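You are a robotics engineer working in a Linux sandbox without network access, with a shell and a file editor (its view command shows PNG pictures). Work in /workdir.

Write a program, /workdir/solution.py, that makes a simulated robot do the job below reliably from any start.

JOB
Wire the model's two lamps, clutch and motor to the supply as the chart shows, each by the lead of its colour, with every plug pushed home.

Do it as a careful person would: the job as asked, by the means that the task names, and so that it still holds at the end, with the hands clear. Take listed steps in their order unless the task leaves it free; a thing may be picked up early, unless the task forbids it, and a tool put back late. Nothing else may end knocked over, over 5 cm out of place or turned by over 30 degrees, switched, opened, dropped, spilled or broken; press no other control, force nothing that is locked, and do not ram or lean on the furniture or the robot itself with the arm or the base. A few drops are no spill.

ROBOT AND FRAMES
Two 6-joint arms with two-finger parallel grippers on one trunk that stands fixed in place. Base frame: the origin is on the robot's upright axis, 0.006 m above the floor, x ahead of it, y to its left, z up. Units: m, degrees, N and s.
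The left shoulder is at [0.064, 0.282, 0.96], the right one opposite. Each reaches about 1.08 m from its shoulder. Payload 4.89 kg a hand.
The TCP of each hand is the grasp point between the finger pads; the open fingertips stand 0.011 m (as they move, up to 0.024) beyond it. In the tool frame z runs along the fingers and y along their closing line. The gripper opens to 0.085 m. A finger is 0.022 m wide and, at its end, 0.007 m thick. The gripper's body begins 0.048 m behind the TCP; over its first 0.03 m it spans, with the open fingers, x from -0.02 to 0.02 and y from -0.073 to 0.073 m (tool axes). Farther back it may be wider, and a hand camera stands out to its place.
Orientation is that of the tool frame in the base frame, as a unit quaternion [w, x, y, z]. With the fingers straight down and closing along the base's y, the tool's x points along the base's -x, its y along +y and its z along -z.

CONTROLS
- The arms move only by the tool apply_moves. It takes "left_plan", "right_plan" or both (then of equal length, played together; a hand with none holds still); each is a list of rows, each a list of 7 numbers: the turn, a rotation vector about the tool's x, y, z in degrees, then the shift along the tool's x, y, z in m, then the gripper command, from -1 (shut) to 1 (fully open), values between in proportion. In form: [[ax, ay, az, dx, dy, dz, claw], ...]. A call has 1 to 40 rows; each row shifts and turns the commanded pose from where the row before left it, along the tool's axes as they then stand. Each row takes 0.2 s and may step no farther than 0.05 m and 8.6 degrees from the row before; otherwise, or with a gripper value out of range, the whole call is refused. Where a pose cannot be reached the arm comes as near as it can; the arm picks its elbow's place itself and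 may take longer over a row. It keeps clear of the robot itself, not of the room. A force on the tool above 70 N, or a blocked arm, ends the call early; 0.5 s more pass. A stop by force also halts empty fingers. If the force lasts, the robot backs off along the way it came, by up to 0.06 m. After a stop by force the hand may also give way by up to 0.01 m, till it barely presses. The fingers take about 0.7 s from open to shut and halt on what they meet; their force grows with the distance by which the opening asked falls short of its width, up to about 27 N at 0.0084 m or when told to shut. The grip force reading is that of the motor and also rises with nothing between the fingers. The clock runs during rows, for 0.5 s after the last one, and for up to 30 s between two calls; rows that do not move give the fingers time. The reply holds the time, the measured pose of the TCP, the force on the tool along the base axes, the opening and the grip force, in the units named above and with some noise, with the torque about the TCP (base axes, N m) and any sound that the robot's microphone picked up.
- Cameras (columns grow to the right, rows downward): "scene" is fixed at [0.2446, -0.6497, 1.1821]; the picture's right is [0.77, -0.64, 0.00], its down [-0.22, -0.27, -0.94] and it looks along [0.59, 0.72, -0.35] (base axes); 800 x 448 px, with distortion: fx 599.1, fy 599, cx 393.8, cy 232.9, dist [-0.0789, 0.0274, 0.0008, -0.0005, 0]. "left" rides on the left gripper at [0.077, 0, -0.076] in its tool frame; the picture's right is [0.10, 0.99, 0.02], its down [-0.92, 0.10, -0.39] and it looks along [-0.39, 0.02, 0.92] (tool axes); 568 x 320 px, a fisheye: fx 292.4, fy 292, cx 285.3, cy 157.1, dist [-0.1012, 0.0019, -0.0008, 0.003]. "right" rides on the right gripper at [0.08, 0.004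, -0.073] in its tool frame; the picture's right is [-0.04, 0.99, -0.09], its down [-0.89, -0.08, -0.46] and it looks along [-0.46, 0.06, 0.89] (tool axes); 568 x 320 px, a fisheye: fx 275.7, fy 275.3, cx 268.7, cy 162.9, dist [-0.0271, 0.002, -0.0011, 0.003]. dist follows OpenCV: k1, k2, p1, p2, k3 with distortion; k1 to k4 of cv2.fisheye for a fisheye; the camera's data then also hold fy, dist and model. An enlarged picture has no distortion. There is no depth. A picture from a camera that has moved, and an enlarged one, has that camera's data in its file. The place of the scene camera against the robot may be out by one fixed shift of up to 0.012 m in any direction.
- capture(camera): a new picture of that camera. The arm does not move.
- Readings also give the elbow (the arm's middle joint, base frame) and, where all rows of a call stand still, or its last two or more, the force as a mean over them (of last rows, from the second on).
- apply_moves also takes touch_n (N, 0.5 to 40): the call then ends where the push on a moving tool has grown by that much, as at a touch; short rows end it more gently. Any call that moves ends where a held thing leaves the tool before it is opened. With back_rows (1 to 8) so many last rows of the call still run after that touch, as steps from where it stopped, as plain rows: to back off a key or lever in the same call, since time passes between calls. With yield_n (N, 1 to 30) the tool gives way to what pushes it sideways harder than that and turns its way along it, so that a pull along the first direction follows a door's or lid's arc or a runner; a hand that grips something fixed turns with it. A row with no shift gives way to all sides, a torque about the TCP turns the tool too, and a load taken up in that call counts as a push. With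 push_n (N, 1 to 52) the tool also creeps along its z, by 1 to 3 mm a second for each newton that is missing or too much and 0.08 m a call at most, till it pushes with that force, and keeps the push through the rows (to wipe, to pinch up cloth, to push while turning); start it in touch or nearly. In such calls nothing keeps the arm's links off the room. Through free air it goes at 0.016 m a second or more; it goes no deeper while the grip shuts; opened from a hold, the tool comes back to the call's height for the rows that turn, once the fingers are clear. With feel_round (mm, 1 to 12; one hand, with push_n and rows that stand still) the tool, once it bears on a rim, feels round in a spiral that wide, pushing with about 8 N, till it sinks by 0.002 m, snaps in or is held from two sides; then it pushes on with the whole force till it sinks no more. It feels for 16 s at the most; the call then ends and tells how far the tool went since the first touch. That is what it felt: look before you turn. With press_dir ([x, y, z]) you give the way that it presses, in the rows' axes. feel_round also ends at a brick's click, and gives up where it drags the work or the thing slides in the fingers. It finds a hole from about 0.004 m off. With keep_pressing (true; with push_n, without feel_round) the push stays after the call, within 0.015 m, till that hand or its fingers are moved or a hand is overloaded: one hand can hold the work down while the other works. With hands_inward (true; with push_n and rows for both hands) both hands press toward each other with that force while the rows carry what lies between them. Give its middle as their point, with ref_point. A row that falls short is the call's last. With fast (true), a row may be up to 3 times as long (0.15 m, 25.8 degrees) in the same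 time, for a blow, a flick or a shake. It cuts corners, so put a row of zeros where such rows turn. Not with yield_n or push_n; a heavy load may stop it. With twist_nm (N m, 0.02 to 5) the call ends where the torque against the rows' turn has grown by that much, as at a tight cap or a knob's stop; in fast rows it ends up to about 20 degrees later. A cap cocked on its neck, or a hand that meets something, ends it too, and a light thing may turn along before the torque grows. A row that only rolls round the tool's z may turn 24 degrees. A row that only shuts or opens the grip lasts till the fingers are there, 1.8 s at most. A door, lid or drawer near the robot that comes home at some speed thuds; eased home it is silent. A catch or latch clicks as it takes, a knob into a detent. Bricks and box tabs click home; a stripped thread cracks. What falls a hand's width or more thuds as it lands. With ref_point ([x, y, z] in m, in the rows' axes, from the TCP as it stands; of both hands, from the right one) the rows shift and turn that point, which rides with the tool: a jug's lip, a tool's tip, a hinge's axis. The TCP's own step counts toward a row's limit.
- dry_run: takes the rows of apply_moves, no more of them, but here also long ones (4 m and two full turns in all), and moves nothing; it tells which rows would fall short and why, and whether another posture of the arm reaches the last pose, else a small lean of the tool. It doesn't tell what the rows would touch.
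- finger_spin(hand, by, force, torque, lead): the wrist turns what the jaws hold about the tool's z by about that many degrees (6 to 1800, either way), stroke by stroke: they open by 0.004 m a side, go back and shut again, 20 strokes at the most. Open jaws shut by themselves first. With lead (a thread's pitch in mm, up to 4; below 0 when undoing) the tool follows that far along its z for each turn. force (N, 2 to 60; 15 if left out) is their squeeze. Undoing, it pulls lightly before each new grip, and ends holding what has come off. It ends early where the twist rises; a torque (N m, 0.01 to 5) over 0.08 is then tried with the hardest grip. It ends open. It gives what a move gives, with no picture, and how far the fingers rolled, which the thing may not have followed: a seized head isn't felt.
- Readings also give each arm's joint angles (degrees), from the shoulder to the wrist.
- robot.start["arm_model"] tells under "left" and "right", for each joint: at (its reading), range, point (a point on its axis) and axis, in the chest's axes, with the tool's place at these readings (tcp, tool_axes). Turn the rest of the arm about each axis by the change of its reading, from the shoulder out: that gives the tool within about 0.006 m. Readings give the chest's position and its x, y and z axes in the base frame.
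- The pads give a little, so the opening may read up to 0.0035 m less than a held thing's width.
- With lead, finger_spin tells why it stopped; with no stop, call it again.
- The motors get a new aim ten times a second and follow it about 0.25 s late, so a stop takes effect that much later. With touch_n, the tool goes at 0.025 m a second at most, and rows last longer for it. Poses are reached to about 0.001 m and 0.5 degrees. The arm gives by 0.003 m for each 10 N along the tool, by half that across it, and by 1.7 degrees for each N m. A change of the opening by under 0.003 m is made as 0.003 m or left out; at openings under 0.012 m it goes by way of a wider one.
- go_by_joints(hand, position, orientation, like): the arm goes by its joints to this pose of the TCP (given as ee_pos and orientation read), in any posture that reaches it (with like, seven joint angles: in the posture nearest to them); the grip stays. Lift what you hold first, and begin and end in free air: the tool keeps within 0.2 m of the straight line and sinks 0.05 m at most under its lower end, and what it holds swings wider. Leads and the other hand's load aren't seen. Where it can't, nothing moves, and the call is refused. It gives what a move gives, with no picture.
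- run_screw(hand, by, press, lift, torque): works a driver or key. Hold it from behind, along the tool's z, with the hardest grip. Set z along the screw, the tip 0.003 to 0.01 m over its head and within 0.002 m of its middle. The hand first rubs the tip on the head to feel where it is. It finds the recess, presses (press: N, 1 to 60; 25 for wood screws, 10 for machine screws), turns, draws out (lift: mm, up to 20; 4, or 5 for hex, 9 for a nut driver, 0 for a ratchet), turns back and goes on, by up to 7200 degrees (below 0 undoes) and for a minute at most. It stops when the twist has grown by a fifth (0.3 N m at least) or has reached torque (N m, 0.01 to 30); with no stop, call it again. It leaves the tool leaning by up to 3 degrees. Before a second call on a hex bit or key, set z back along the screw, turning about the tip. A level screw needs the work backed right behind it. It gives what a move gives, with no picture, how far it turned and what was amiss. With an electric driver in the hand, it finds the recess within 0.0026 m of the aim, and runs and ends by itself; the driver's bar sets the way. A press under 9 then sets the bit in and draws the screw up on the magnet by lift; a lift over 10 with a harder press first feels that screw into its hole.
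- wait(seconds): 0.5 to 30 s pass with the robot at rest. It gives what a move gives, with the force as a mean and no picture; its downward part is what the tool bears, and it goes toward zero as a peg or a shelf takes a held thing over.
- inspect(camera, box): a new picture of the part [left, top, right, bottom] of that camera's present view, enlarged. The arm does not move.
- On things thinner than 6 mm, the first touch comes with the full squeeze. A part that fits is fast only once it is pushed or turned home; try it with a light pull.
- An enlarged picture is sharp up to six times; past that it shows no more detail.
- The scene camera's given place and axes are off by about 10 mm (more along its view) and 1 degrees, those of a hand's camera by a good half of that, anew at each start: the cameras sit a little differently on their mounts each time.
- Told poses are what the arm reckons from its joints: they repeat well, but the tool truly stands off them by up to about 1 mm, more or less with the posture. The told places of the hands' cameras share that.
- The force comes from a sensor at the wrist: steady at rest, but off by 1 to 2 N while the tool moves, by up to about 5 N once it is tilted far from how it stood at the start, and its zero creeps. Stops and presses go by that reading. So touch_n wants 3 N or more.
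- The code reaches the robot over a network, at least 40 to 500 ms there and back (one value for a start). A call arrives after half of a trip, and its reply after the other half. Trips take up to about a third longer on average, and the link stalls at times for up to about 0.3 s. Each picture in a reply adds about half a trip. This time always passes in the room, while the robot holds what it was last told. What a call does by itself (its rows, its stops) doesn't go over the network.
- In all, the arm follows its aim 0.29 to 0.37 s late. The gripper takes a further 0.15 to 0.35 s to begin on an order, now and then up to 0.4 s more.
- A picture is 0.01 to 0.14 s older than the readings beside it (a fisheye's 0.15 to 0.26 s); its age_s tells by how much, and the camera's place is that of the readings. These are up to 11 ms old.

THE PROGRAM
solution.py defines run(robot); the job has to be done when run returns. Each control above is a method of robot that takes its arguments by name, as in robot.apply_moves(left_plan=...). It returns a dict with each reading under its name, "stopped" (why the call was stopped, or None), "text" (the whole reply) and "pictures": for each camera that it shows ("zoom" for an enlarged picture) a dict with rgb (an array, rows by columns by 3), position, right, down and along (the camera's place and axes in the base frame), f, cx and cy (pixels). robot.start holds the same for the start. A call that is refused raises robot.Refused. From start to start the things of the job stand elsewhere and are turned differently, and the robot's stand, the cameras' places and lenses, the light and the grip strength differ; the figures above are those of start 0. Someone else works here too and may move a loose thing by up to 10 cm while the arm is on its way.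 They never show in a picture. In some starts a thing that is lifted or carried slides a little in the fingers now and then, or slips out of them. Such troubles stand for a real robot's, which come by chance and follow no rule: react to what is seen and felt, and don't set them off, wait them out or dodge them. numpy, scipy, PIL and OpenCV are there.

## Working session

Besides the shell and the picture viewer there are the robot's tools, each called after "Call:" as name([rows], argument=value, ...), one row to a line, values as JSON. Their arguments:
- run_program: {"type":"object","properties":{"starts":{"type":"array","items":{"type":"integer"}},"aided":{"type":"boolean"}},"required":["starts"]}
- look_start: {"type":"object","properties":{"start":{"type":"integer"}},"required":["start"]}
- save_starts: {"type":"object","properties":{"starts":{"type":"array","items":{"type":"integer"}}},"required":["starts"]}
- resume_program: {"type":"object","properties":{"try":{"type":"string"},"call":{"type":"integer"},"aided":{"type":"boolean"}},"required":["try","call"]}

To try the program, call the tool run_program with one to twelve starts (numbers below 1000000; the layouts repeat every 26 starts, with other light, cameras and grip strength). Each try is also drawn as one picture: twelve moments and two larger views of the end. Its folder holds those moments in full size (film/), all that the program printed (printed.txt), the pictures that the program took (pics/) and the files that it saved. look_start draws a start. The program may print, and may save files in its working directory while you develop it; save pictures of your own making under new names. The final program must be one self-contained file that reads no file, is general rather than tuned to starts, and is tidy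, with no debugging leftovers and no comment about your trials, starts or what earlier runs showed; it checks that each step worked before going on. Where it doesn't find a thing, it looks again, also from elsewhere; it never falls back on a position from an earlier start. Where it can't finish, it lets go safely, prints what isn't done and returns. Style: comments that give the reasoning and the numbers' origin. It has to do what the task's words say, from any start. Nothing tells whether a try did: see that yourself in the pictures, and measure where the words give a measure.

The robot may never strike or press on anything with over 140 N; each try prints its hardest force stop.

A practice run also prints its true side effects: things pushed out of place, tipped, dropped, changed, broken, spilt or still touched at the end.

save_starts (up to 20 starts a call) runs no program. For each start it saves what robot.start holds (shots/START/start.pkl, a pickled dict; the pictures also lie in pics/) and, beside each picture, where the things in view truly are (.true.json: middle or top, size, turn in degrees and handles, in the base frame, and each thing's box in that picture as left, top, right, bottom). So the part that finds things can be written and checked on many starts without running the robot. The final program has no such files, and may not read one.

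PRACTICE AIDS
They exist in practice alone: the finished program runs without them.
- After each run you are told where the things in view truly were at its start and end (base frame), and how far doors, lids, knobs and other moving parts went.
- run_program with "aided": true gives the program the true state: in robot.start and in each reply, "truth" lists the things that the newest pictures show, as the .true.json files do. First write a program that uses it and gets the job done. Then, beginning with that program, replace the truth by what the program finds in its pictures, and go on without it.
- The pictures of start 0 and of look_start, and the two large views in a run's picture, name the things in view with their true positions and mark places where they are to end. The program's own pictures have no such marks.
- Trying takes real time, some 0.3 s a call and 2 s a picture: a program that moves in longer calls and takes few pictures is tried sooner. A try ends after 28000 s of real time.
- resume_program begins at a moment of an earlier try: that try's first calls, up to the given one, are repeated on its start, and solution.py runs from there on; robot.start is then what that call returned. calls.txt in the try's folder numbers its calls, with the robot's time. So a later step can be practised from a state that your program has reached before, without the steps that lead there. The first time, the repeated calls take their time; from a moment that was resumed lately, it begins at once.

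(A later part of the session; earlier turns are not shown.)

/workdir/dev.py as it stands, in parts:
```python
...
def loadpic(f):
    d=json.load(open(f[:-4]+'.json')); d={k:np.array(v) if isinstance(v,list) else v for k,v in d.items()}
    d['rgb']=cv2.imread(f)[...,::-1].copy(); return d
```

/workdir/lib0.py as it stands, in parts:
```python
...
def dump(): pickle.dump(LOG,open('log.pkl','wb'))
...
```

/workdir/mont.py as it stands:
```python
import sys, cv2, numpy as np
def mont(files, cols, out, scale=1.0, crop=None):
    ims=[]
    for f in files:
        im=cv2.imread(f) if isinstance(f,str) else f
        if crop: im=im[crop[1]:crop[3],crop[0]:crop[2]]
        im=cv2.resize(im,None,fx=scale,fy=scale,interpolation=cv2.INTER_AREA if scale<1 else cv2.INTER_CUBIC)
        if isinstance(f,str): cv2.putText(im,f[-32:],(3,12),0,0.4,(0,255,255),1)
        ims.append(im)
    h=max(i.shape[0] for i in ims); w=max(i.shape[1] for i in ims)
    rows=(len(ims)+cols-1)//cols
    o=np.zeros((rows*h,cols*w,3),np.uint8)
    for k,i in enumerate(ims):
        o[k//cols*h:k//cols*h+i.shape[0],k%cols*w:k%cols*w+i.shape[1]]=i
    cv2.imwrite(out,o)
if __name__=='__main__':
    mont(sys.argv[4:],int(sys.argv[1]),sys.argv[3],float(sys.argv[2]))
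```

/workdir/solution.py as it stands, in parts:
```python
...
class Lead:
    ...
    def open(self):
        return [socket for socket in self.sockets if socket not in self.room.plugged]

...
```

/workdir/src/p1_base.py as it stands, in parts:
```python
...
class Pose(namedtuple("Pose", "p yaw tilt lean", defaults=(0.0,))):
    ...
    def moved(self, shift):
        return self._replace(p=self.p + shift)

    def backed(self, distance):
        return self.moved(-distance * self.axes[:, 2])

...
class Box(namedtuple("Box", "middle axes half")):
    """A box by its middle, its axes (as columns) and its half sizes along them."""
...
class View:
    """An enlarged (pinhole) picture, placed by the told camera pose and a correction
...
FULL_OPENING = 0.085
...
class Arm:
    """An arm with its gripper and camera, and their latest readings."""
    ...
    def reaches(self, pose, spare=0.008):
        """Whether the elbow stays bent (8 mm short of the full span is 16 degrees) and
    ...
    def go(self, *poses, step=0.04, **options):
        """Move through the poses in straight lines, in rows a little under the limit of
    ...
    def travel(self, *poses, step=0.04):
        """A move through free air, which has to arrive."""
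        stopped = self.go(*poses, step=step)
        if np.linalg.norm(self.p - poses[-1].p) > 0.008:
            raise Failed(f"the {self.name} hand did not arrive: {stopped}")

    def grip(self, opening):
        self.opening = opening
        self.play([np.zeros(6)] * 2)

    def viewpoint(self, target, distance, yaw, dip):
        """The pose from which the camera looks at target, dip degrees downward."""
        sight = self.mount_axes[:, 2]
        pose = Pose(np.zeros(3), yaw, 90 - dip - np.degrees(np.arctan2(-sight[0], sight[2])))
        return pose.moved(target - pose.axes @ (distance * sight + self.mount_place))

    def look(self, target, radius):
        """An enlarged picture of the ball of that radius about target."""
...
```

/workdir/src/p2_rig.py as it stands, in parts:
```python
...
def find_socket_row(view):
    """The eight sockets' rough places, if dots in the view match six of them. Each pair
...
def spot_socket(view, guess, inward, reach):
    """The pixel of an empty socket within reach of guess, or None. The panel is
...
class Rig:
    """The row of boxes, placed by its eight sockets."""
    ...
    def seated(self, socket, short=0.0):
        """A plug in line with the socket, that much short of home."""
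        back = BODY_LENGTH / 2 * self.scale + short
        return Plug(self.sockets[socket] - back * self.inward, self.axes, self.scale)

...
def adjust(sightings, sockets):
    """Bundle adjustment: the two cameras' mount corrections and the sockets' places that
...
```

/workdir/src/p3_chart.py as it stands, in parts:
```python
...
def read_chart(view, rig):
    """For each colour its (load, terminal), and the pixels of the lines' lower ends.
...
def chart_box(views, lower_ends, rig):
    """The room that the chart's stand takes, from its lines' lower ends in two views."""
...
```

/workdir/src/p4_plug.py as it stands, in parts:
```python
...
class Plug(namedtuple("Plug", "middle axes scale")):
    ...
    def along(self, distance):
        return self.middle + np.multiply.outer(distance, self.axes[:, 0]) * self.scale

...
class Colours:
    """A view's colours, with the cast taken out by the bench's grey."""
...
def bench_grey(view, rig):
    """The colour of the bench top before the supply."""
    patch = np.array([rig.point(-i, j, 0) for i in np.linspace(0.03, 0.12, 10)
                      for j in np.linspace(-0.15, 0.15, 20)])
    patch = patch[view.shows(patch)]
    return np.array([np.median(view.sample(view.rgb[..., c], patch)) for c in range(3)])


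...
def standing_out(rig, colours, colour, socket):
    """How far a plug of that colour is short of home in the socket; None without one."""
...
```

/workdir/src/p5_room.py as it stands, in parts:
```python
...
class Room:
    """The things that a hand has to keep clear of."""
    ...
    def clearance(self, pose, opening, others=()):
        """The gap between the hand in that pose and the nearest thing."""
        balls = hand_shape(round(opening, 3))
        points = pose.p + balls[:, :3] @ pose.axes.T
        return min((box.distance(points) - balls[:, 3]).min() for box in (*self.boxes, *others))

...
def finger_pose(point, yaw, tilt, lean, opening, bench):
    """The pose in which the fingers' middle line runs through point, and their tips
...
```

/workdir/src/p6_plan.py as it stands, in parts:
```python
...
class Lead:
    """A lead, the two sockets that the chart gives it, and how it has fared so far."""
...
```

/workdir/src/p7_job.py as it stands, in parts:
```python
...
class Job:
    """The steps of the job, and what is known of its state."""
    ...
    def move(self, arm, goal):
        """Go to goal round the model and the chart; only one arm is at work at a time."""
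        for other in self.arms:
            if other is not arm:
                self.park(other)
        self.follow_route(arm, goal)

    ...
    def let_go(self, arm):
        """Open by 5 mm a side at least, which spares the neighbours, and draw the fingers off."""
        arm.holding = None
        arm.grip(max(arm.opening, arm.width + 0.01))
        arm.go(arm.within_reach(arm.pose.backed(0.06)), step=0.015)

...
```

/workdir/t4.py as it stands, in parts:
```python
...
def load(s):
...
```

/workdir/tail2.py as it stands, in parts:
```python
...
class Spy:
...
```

View /workdir/v313_a.png

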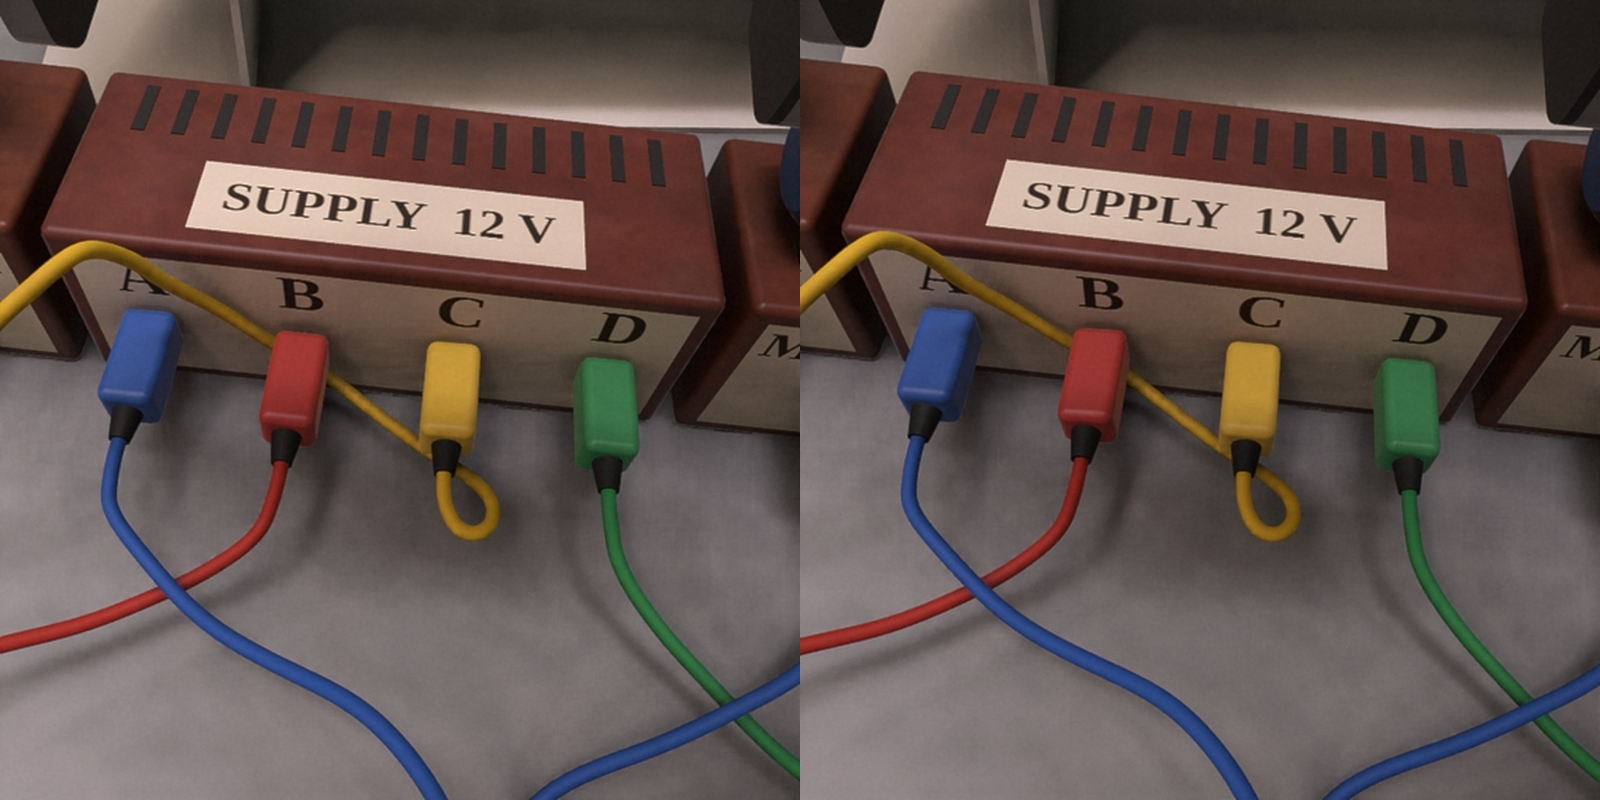

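View /workdir/v313_b.png

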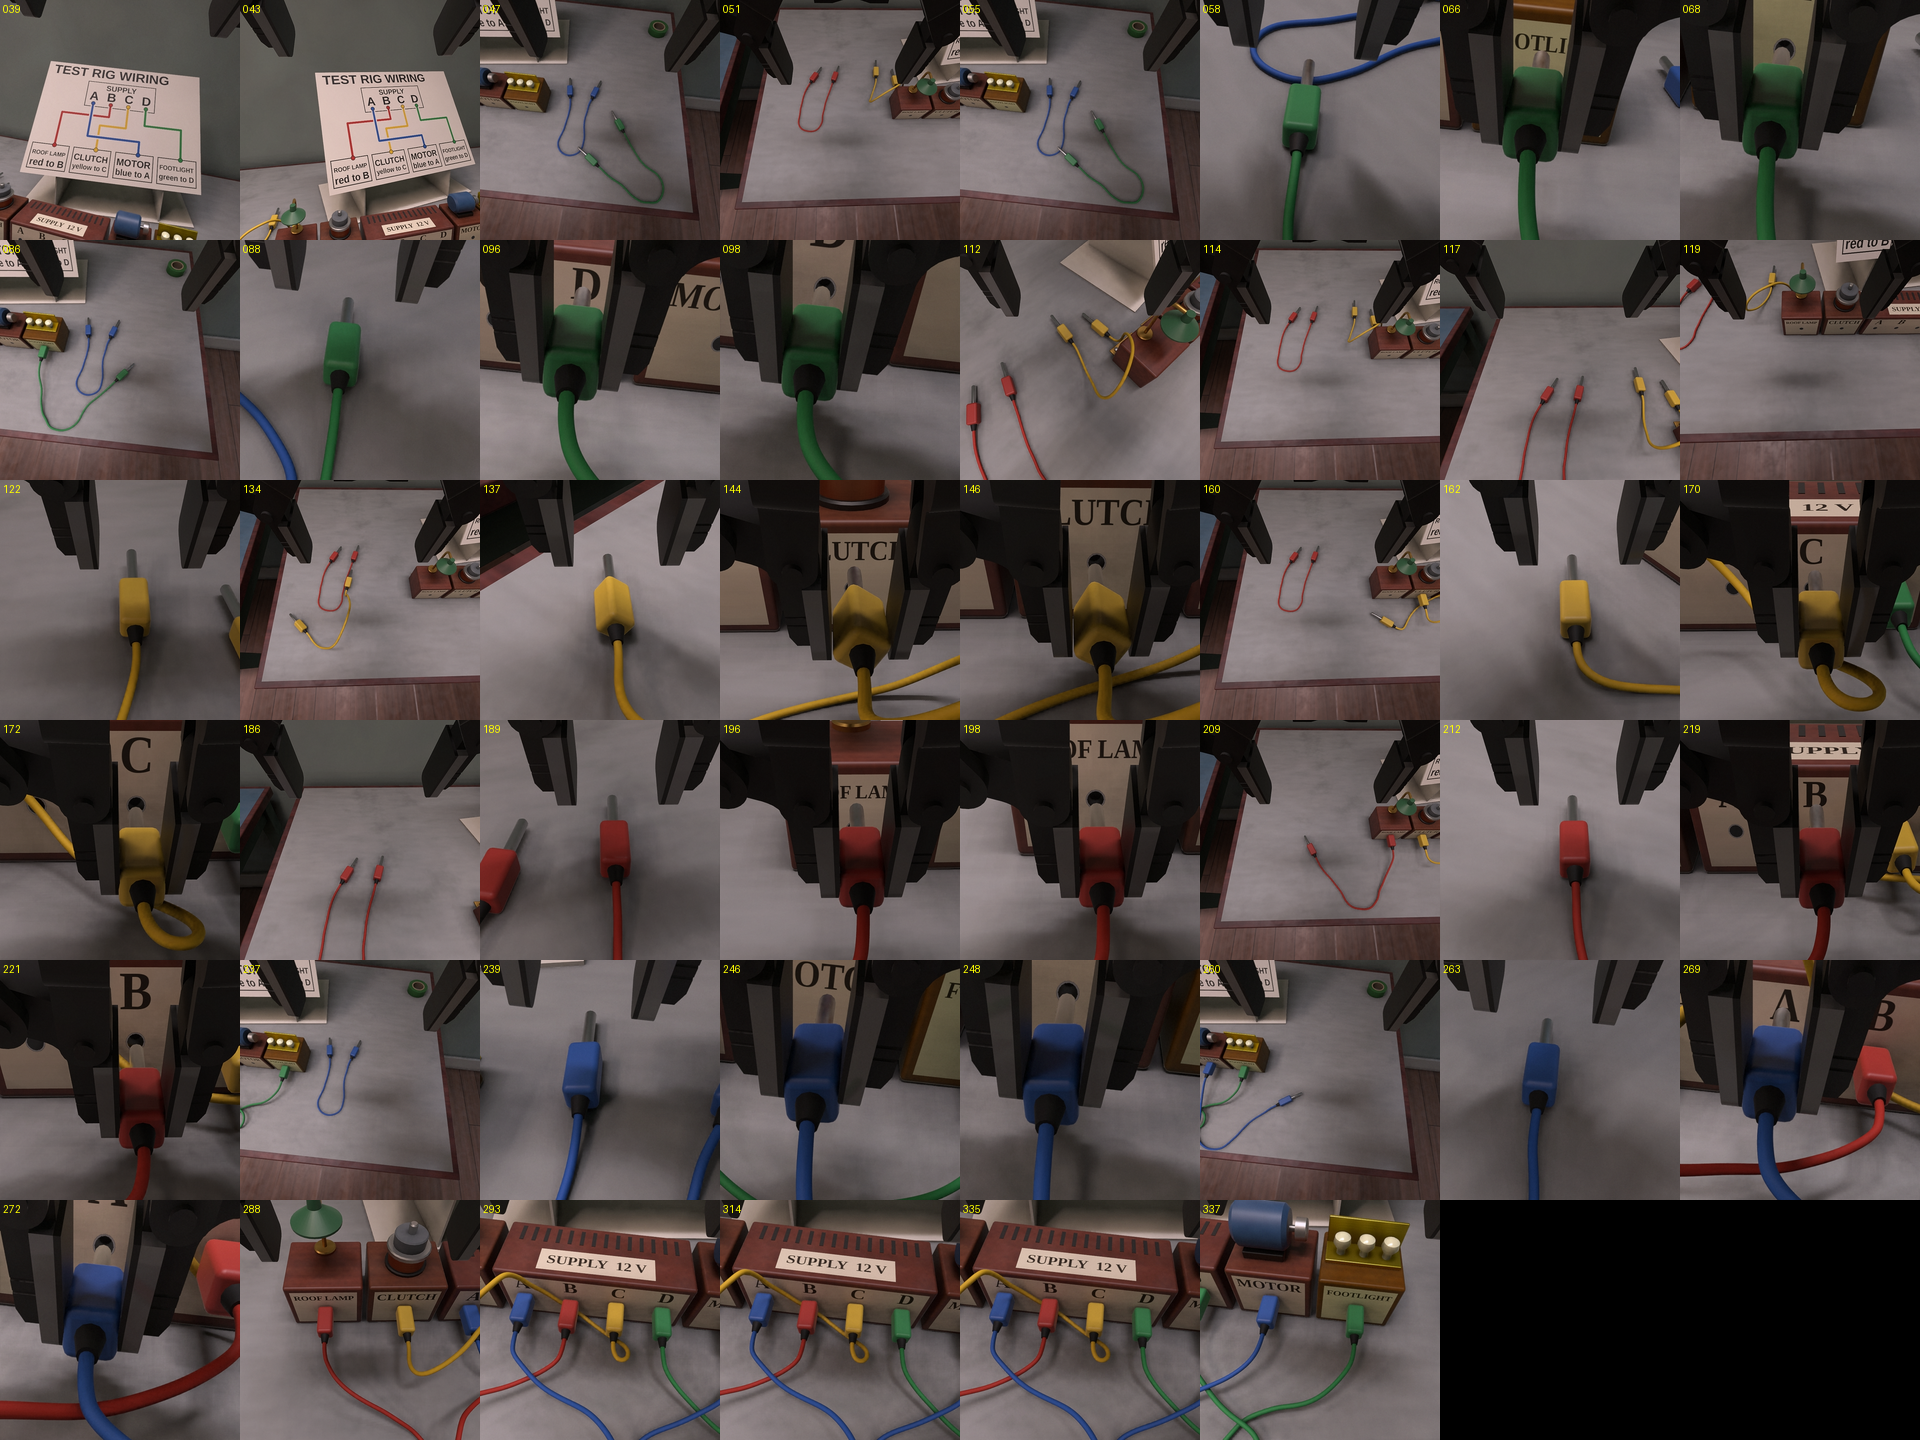

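View /workdir/runs/022_start313/film.png

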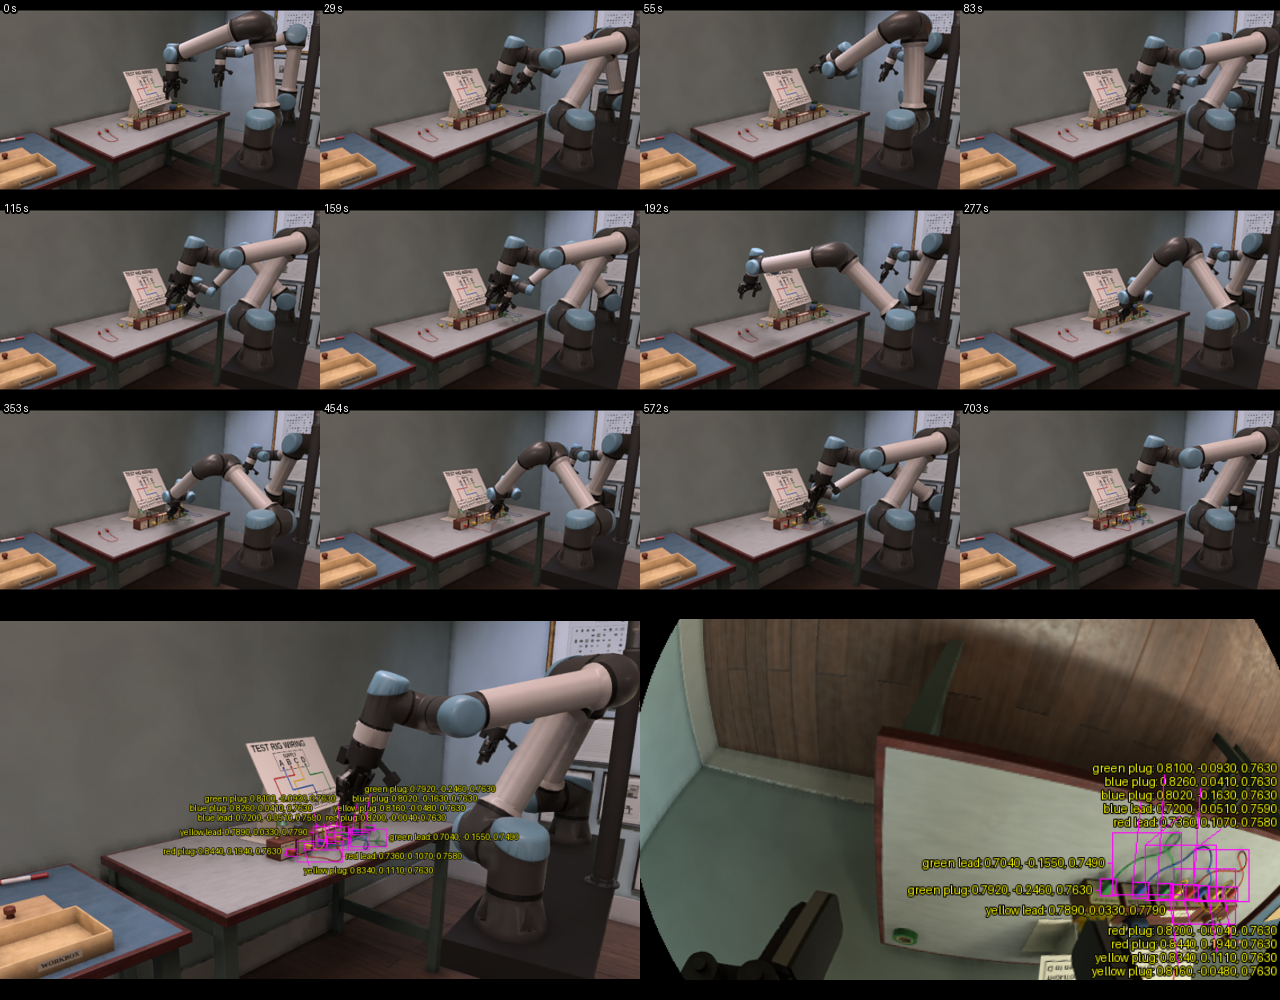

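```bash
cd /workdir && cp solution.py solution_run022.py && cat build.sh && cat tail2.py && cat ed.py && ls src *.py *.sh && python3 - <<'E'
from PIL import Image
d='/workdir/runs/022_start313/pics/'
sheet=Image.new('RGB',(1704,568))
for c,p in enumerate(['172','219','221']):
    sheet.paste(Image.open(d+p+'_zoom.png').convert('RGB').rotate(180),(568*c,0))
sheet.save('/workdir/v313_c.png')
E
```

```text
#!/bin/bash
# usage: build.sh [tail files]; without a tail the dev lines (log(...), '# dev') are stripped
cd /workdir
if [ $# -gt 0 ]; then cat src/p*.py "$@" > solution.py
else cat src/p*.py | grep -vE '^\s*log\(|# dev$' > solution.py; fi
python3 -m py_compile solution.py


# ---- development only
import pickle, traceback
np.set_printoptions(precision=1, suppress=True)
DEV = {"views": [], "calls": 0}
def mm(v): return (np.asarray(v) * 1e3).round(1)
def where(rig, plug):
    i, l, u = rig.local(plug.middle) * 1e3
    return "(%.0f,%.0f,%.0f,%.0fd)" % (i, l, u, wrap(plug.yaw - rig.yaw))
def log(*a, truth=None, quiet=False):
    job = DEV.get("job")
    if truth and DEV.get("truth"):
        T = DEV["truth"]; T = T["things"] if isinstance(T, dict) and "things" in T else T
        if isinstance(T, dict): T = [t for v in T.values() for t in (v["things"] if isinstance(v, dict) else v)]
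        a += ("| T", *[where(job.rig, Plug(np.array(t["centre"]) - 0.0146 * ahead(t["yaw"] + 90), frame(t["yaw"] + 90), 1)) for t in T if "plug" in t["name"] and truth in t["name"] and abs(t["centre"][2] - job.rig.middle[2]) > 0.003])
    with open("quiet.txt" if quiet else "log.txt", "a") as f: print("#%d v%d" % (DEV["calls"], len(DEV["views"]) - 1), *a, file=f)
class Spy:
    def __init__(s, r): s.r = r; s.start = r.start; s.Refused = r.Refused
    def __getattr__(s, n):
        def call(**k):
            rep = getattr(s.r, n)(**k); DEV["calls"] += 1
            if rep.get("truth"): DEV["truth"] = rep["truth"]
            if "time_s" in rep: DEV["t"] = rep["time_s"]
            with open("replies.txt", "a") as f: print("#%d" % DEV["calls"], n, {a: b for a, b in k.items() if "plan" not in a}, rep["stopped"], "\n" + rep["text"], file=f)
            if "thud" in rep["text"] or "pop" in rep["text"]: log(" SOUND", [l for l in rep["text"].splitlines() if "heard" in l])
            return rep
        return call
_init, _see, _run = Job.__init__, Job.see, run
def init(self, robot): _init(self, robot); DEV["job"] = self
def see(self, arm, target, radius):
    c = _see(self, arm, target, radius)
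    DEV["views"].append(dict(picture={k: v for k, v in c.view.picture.items() if k != "rgb"}, call=DEV["calls"], correction=arm.correction, grey=arm.grey, pose=tuple(arm.pose), arm=arm.name, held=arm.holding and tuple(self.held(arm)), truth=DEV.get("truth"), home=set(self.room.plugged)))
    return c
Job.__init__, Job.see = init, see
def run(robot):
    try: _run(Spy(robot))
    except Exception: log(traceback.format_exc()); print("CRASH")
    job = DEV["job"]
    if not job.room: return
    pickle.dump(dict(views=DEV["views"], sockets=job.rig.sockets, boxes=[tuple(b) for b in job.room.boxes]), open("out.pkl", "wb"))
    print("home", len(job.room.plugged - job.doubtful), "t", DEV.get("t"))
class Ed:
    def __init__(s,p): s.p='/workdir/'+p; s.s=open(s.p).read()
    def __enter__(s): return s
    def __exit__(s,*a):
        if a[0] is None: open(s.p,'w').write(s.s)
    def sub(s,a,b,new):
        i=s.s.index(a); j=s.s.index(b,i) if b else len(s.s); s.s=s.s[:i]+new+s.s[j:]
    def rep(s,a,b):
        assert a in s.s,a; s.s=s.s.replace(a,b)
build.sh
dev.py
ed.py
lg.sh
lib0.py
lx.sh
mont.py
rv.py
solution.py
solution_run022.py
t1.py
t10.py
t2.py
t20.py
t21.py
t3.py
t4.py
t5.py
t6.py
t7.py
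t8.py
t9.py
tail1.py
tail2.py
tail3.py
verify022.py

src:
p1_base.py
p2_rig.py
p3_chart.py
p4_plug.py
p5_room.py
p6_plan.py
p7_job.py
```

View /workdir/v313_c.png

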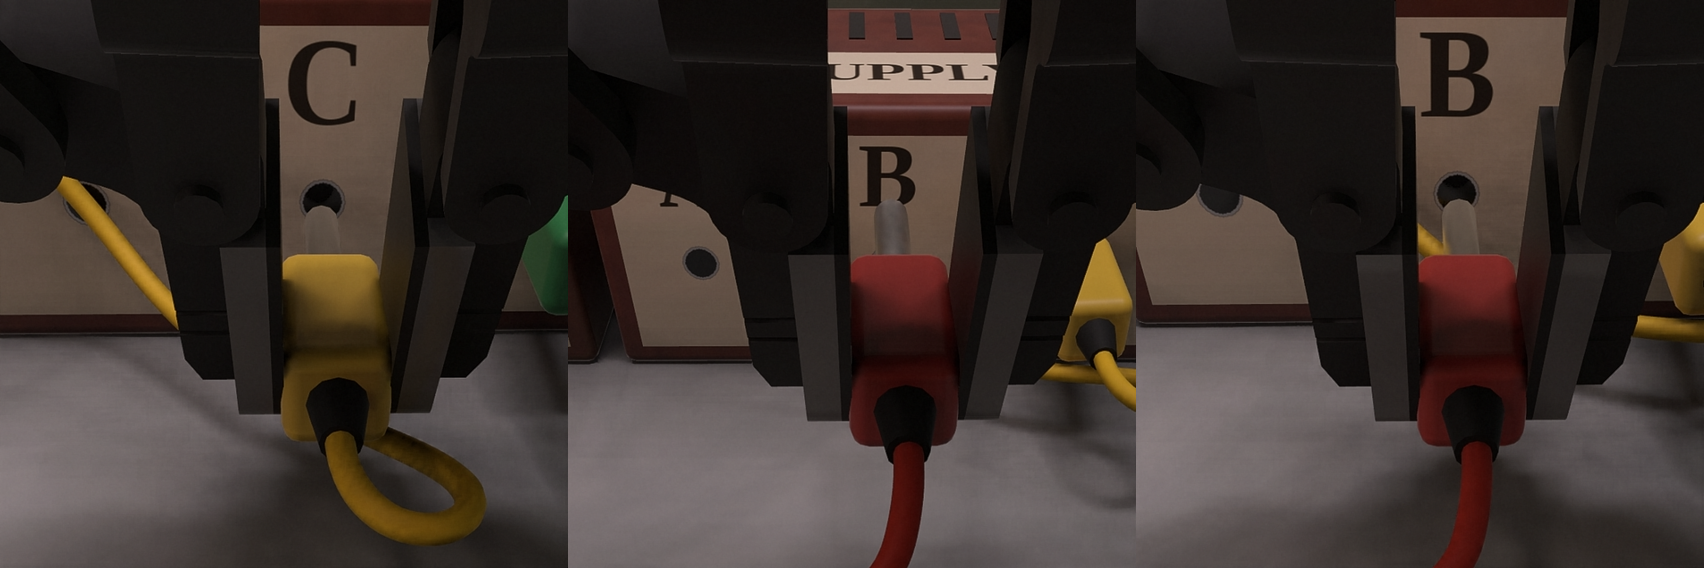

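```bash
cd /workdir && cat > tail4.py <<'E'


def run(robot):
    reply = robot.capture(camera="right")
    T = reply["truth"]; T = T["things"] if isinstance(T, dict) and "things" in T else T
    if isinstance(T, dict): T = [t for v in T.values() for t in (v["things"] if isinstance(v, dict) else v)]
    P = sorted([(t["centre"], t["name"], t["yaw"]) for t in T if "plug" in t["name"]], key=lambda t: -t[0][1])
    for p in P: print(p)
    C = np.array([p[0] for p in P])
    k = [i for i in range(len(C)) if i != 3]
    print(((C[:, 0] - np.polyval(np.polyfit(C[k, 1], C[k, 0], 1), C[:, 1])) * 1e3).round(2))
    arm = Arm(robot, "right")
    target = np.array([0.820, -0.004, 0.763])
    for yaw, dip, dist in ((-7, 80, 0.24), (-7, 70, 0.24), (40, 40, 0.22)):
        pose = arm.viewpoint(target, dist, yaw, dip)
        if arm.reaches(pose):
            arm.travel(pose); arm.look(target, 0.06)
E
./build.sh tail4.py
```

```text
(no output)
```

Call:
resume_program(try="022_start313", call=296, aided=true)

```text
start 313: the program crashed; ended at 704 s after 1 calls; force stops 0; side effects: none; picture: runs/023_start313/film.png
truly, at the start (base frame, m): red lead middle [0.916, 0.448, 0.737]; red plug middle [1.029, 0.43, 0.742], turned -125.0 degrees; red plug middle [1.024, 0.369, 0.742], turned -114.0 degrees; yellow lead middle [0.918, 0.249, 0.783]; yellow plug middle [1.026, 0.241, 0.744], turned -101.0 degrees; yellow plug middle [0.987, 0.192, 0.742], turned -93.0 degrees; blue lead middle [0.747, -0.364, 0.737]; blue plug middle [0.869, -0.346, 0.742], turned -86.0 degrees; blue plug middle [0.863, -0.423, 0.742], turned -114.0 degrees; green lead middle [0.63, -0.515, 0.737]; green plug middle [0.675, -0.398, 0.742], turned -43.0 degrees; green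 plug middle [0.766, -0.475, 0.742], turned -65.0 degrees
truly, at the end (base frame, m): red lead middle [0.736, 0.107, 0.758]; red plug middle [0.82, -0.004, 0.763], turned -97.0 degrees; red plug middle [0.844, 0.194, 0.763], turned -97.0 degrees; yellow lead middle [0.789, 0.033, 0.779]; yellow plug middle [0.834, 0.111, 0.763], turned -97.0 degrees; yellow plug middle [0.816, -0.048, 0.763], turned -90.0 degrees; blue lead middle [0.72, -0.051, 0.759]; blue plug middle [0.802, -0.163, 0.763], turned -97.0 degrees; blue plug middle [0.826, 0.041, 0.763], turned -97.0 degrees; green lead middle [0.704, -0.155, 0.749]; green plug middle [0.792, -0.246, 0.763], turned -97.0 degrees; green plug middle [0.81, -0.093, 0.763], turned -97.0 degrees
([0.844, 0.194, 0.763], 'red plug', -97.0)
([0.834, 0.111, 0.763], 'yellow plug', -97.0)
([0.826, 0.041, 0.763], 'blue plug', -97.0)
([0.82, -0.004, 0.763], 'red plug', -97.0)
([0.816, -0.048, 0.763], 'yellow plug', -90.0)
([0.81, -0.093, 0.763], 'green plug', -97.0)
([0.802, -0.163, 0.763], 'blue plug', -97.0)
([0.792, -0.246, 0.763], 'green plug', -97.0)
[-0.   -0.23  0.02 -0.68  0.51 -0.19  0.06 -0.17]
Traceback (most recent call last):
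  File "solution.py", line 1659, in run
    arm = Arm(robot, "right")
  File "solution.py", line 161, in __init__
    self.lens = robot.start["pictures"][name]
                ~~~~~~~~~~~~~~~~~~~~~~~^^^^^^
KeyError: 'right'
```

```bash
cd /workdir && ./build.sh && cat dev.py | head -40 && cat runs/022_start313/pics/008_zoom.json && sed -n 186,206p runs/022_start313/calls.txt | tr '\n' ';' && grep -n inspect runs/022_start313/calls.txt | awk '{print $1}' | cut -d: -f1 | tr '\n' ' '
```

```text
import json,glob,cv2,numpy as np,os
np.set_printoptions(precision=4,suppress=True,linewidth=170)
exec(''.join(open(f).read() for f in sorted(glob.glob('/workdir/src/p*.py'))))
from mont import mont
def loadpic(f):
    d=json.load(open(f[:-4]+'.json')); d={k:np.array(v) if isinstance(v,list) else v for k,v in d.items()}
    d['rgb']=cv2.imread(f)[...,::-1].copy(); return d
{"position": [0.445, 0.03, 1.0291], "right": [0.1715, 0.9852, 0.0014], "down": [0.5684, -0.1001, 0.8167], "along": [0.8047, -0.1392, -0.5771], "f": 453.2, "cx": 283.6, "cy": 281.6, "age_s": 0.217}186 457.3 s inspect;187 458.4 s apply_moves;188 460.1 s apply_moves;189 461.7 s apply_moves;190 462.7 s apply_moves;191 463.8 s apply_moves;192 464.9 s apply_moves;193 465.9 s apply_moves;194 467.0 s apply_moves;195 468.1 s apply_moves;196 469.8 s apply_moves;197 471.7 s apply_moves;198 476.4 s apply_moves;199 478.9 s apply_moves;200 480.7 s apply_moves;201 480.8 s inspect;202 486.5 s apply_moves;203 486.6 s inspect;204 489.3 s apply_moves;205 490.3 s apply_moves;206 492.4 s apply_moves;3 5 7 9 11 13 15 17 20 22 24 26 28 30 32 35 38 41 44 46 52 54 68 70 76 78 90 92 94 96 98 109 111 117 119 132 134 140 142 155 157 163 165 176 178 184 186 201 203 209 211 223 225 231 233 249 253 273 293 295 
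```

```bash
cd /workdir && cat > mkstate.py <<'E'
# usage: mkstate.py RUN -> state.py (a tail that gives resumed(robot), a Job with that run's calibration)
import sys
from dev import *
z=sorted(glob.glob('runs/%s/pics/*_zoom.png'%sys.argv[1]),key=lambda p:int(os.path.basename(p).split('_')[0]))
P=[loadpic(f) for f in z[:16]]
rig=Rig(find_socket_row(View(P[1]))); cor=np.zeros((2,6)); S=[]; grey=[None,None]
for n,p in enumerate(P[2:14]):
    cam=n//6; view=View(p,cor[cam])
    if grey[cam] is None: grey[cam]=bench_grey(view,rig)
    found=[spot_socket(view,s,rig.inward,0.016) for s in rig.sockets]
    idx=[i for i in range(8) if found[i] is not None]
    if len(idx)<3: continue
    S.append((cam,p,idx,np.array([found[i] for i in idx])))
    cor,sock,miss=adjust(S,rig.sockets); rig=Rig(sock)
V=[View(P[14],cor[1]),View(P[15],cor[0])]; R=[read_chart(v,rig) for v in V]
box=chart_box(V,[r[1] for r in R],rig)
print('miss',miss,'yaw',rig.yaw,'scale',rig.scale); print(rig.sockets)
open('state.py','w').write('''

def resumed(robot, plugged):
    robot.start["pictures"] = {n: robot.capture(camera=n)["pictures"][n] for n in ("left", "right")}
    job = Job(robot)
    job.rig = Rig(np.array(%r)); job.room = Room(job.rig)
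    for arm, c, g in zip(job.arms, np.array(%r), np.array(%r)): arm.correction, arm.grey = c, g
    job.room.fixed.append(Box(*map(np.array, %r)))
    job.leads = [Lead(*e, job.room) for e in %r.items()]
    job.room.plugged.update(plugged)
    return job
'''%(rig.sockets.tolist(),cor.tolist(),[g.tolist() for g in grey],[np.array(b).tolist() for b in box],R[0][0]))
import pickle; pickle.dump((rig.sockets,cor,grey),open('state.pkl','wb'))
E
python3 mkstate.py 022_start313 && python3 - <<'E'
import pickle
from dev import *
sock,cor,grey=pickle.load(open('state.pkl','rb')); rig=Rig(sock)
for n in ('293','314','335'):
    p=loadpic('runs/022_start313/pics/%s_zoom.png'%n)
    c=Colours(View(p,cor[1]),grey[1])
    print(n,[round(1e3*standing_out(rig,c,col,s),2) for col,s in (('blue',2),('red',3),('yellow',4),('green',5))])
E
cat > tail4.py <<'E'


def run(robot):
    job = resumed(Spy(robot), range(8)); rig = job.rig
    arm = job.arms[0]
    plug = rig.seated(3)
    for yaw, dip, dist in ((0, 85, 0.24), (0, 75, 0.24), (-45, 45, 0.22)):
        pose = arm.viewpoint(rig.sockets[3], dist, rig.yaw + yaw, dip)
        if arm.reaches(pose) and job.room.clearance(pose, FULL_OPENING) > 0.01:
            job.move(arm, pose); arm.look(rig.sockets[3], 0.06)
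    pose = finger_pose(plug.along(-0.004), rig.yaw, 20, 0, 0.03, rig.bench)
    arm.opening = 0.028
    job.move(arm, pose.backed(0.05)); arm.look(rig.sockets[3], 0.04)
    arm.go(pose, touch_n=5); arm.grip(0); arm.look(rig.sockets[3], 0.04)
    f0, p0 = arm.force, arm.p
    for i in range(8):
        arm.go(arm.pose.moved(-0.001 * rig.inward))
        print("%.1f mm %.1f N %s" % ((arm.p - p0) @ rig.inward * 1e3, (arm.force - f0) @ rig.inward, arm.heard))
    arm.look(rig.sockets[3], 0.04)
    job.let_go(arm)
E
./build.sh tail2.py state.py tail4.py
```

```text
miss 0.0001386434622984854 yaw -6.739008353858921 scale 0.9973483094118377
[[ 0.8449  0.1949  0.7632]
 [ 0.8351  0.1116  0.7632]
 [ 0.827   0.0416  0.763 ]
 [ 0.8217 -0.003   0.763 ]
 [ 0.8165 -0.0476  0.763 ]
 [ 0.8111 -0.0921  0.763 ]
 [ 0.8027 -0.162   0.7632]
 [ 0.793  -0.2452  0.7632]]Traceback (most recent call last):
  File "<stdin>", line 7, in <module>
  File "<string>", line 756, in standing_out
NameError: name 'log' is not defined
```

Call:
resume_program(try="022_start313", call=296, aided=true)

```text
start 313: the program ran to its end; ended at 729 s after 20 calls; force stops 0; side effects: none; picture: runs/024_start313/film.png
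truly, at the start (base frame, m): red lead middle [0.916, 0.448, 0.737]; red plug middle [1.029, 0.43, 0.742], turned -125.0 degrees; red plug middle [1.024, 0.369, 0.742], turned -114.0 degrees; yellow lead middle [0.918, 0.249, 0.783]; yellow plug middle [1.026, 0.241, 0.744], turned -101.0 degrees; yellow plug middle [0.987, 0.192, 0.742], turned -93.0 degrees; blue lead middle [0.747, -0.364, 0.737]; blue plug middle [0.869, -0.346, 0.742], turned -86.0 degrees; blue plug middle [0.863, -0.423, 0.742], turned -114.0 degrees; green lead middle [0.63, -0.515, 0.737]; green plug middle [0.675, -0.398, 0.742], turned -43.0 degrees; green plug middle [0.766, -0.475, 0.742], turned -65.0 degrees
truly, at the end (base frame, m): red lead middle [0.735, 0.109, 0.758]; red plug middle [0.815, -0.003, 0.763], turned -97.0 degrees; red plug middle [0.844, 0.194, 0.763], turned -96.0 degrees; yellow lead middle [0.79, 0.033, 0.779]; yellow plug middle [0.834, 0.111, 0.763], turned -97.0 degrees; yellow plug middle [0.816, -0.048, 0.763], turned -90.0 degrees; blue lead middle [0.719, -0.051, 0.759]; blue plug middle [0.802, -0.163, 0.763], turned -97.0 degrees; blue plug middle [0.826, 0.041, 0.763], turned -97.0 degrees; green lead middle [0.704, -0.155, 0.749]; green plug middle [0.792, -0.246, 0.763], turned -97.0 degrees; green plug middle [0.81, -0.093, 0.763], turned -97.0 degrees; wiring chart middle [1.051, -0.106, 0.919], turned -89.0 degrees
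-0.1 mm 2.8 N 
-1.4 mm 1.1 N 
-1.6 mm 4.8 N 
-1.7 mm 5.7 N 
-2.6 mm 8.8 N 
-2.8 mm 9.9 N 
-3.6 mm 10.4 N 
-4.1 mm 10.3 N
```

```bash
cd /workdir && echo 'def log(*a,**k): pass' >> dev.py && python3 - <<'E'
import pickle
from dev import *
sock,cor,grey=pickle.load(open('state.pkl','rb')); rig=Rig(sock)
for n in ('293','314','335'):
    p=loadpic('runs/022_start313/pics/%s_zoom.png'%n)
    c=Colours(View(p,cor[1]),grey[1])
    print(n,[round(1e3*standing_out(rig,c,col,s),2) for col,s in (('blue',2),('red',3),('yellow',4),('green',5))])
from PIL import Image
z=sorted(glob.glob('runs/024_start313/pics/*_zoom.png'))
sheet=Image.new('RGB',(1500,1000))
for i,p in enumerate(z): sheet.paste(Image.open(p).convert('RGB').rotate(180).resize((500,500)),(500*(i%3),500*(i//3)))
sheet.save('v313_d.png')
E
grep heard runs/024_start313/replies.txt
```

```text
Traceback (most recent call last):
  File "<stdin>", line 7, in <module>
  File "<string>", line 756, in standing_out
NameError: name 'mm' is not defined
```

View /workdir/v313_d.png

```text
The path /workdir/v313_d.png does not exist. Please provide a valid path.
```

```bash
cd /workdir && echo 'def mm(v): return (np.asarray(v)*1e3).round(1)' >> dev.py && python3 - <<'E'
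import pickle
from dev import *
sock,cor,grey=pickle.load(open('state.pkl','rb')); rig=Rig(sock)
for n in ('293','314','335'):
    p=loadpic('runs/022_start313/pics/%s_zoom.png'%n)
    c=Colours(View(p,cor[1]),grey[1])
    print(n,[round(1e3*standing_out(rig,c,col,s),2) for col,s in (('blue',2),('red',3),('yellow',4),('green',5))])
from PIL import Image
z=sorted(glob.glob('runs/024_start313/pics/*_zoom.png'))
sheet=Image.new('RGB',(1500,1000))
for i,p in enumerate(z): sheet.paste(Image.open(p).convert('RGB').rotate(180).resize((500,500)),(500*(i%3),500*(i//3)))
sheet.save('v313_d.png')
E
```

```text
293 [np.float64(0.47), np.float64(2.4), np.float64(0.65), np.float64(0.01)]
314 [np.float64(0.71), np.float64(3.01), np.float64(1.06), np.float64(0.4)]
335 [np.float64(0.35), np.float64(1.53), np.float64(0.49), np.float64(0.1)]
```

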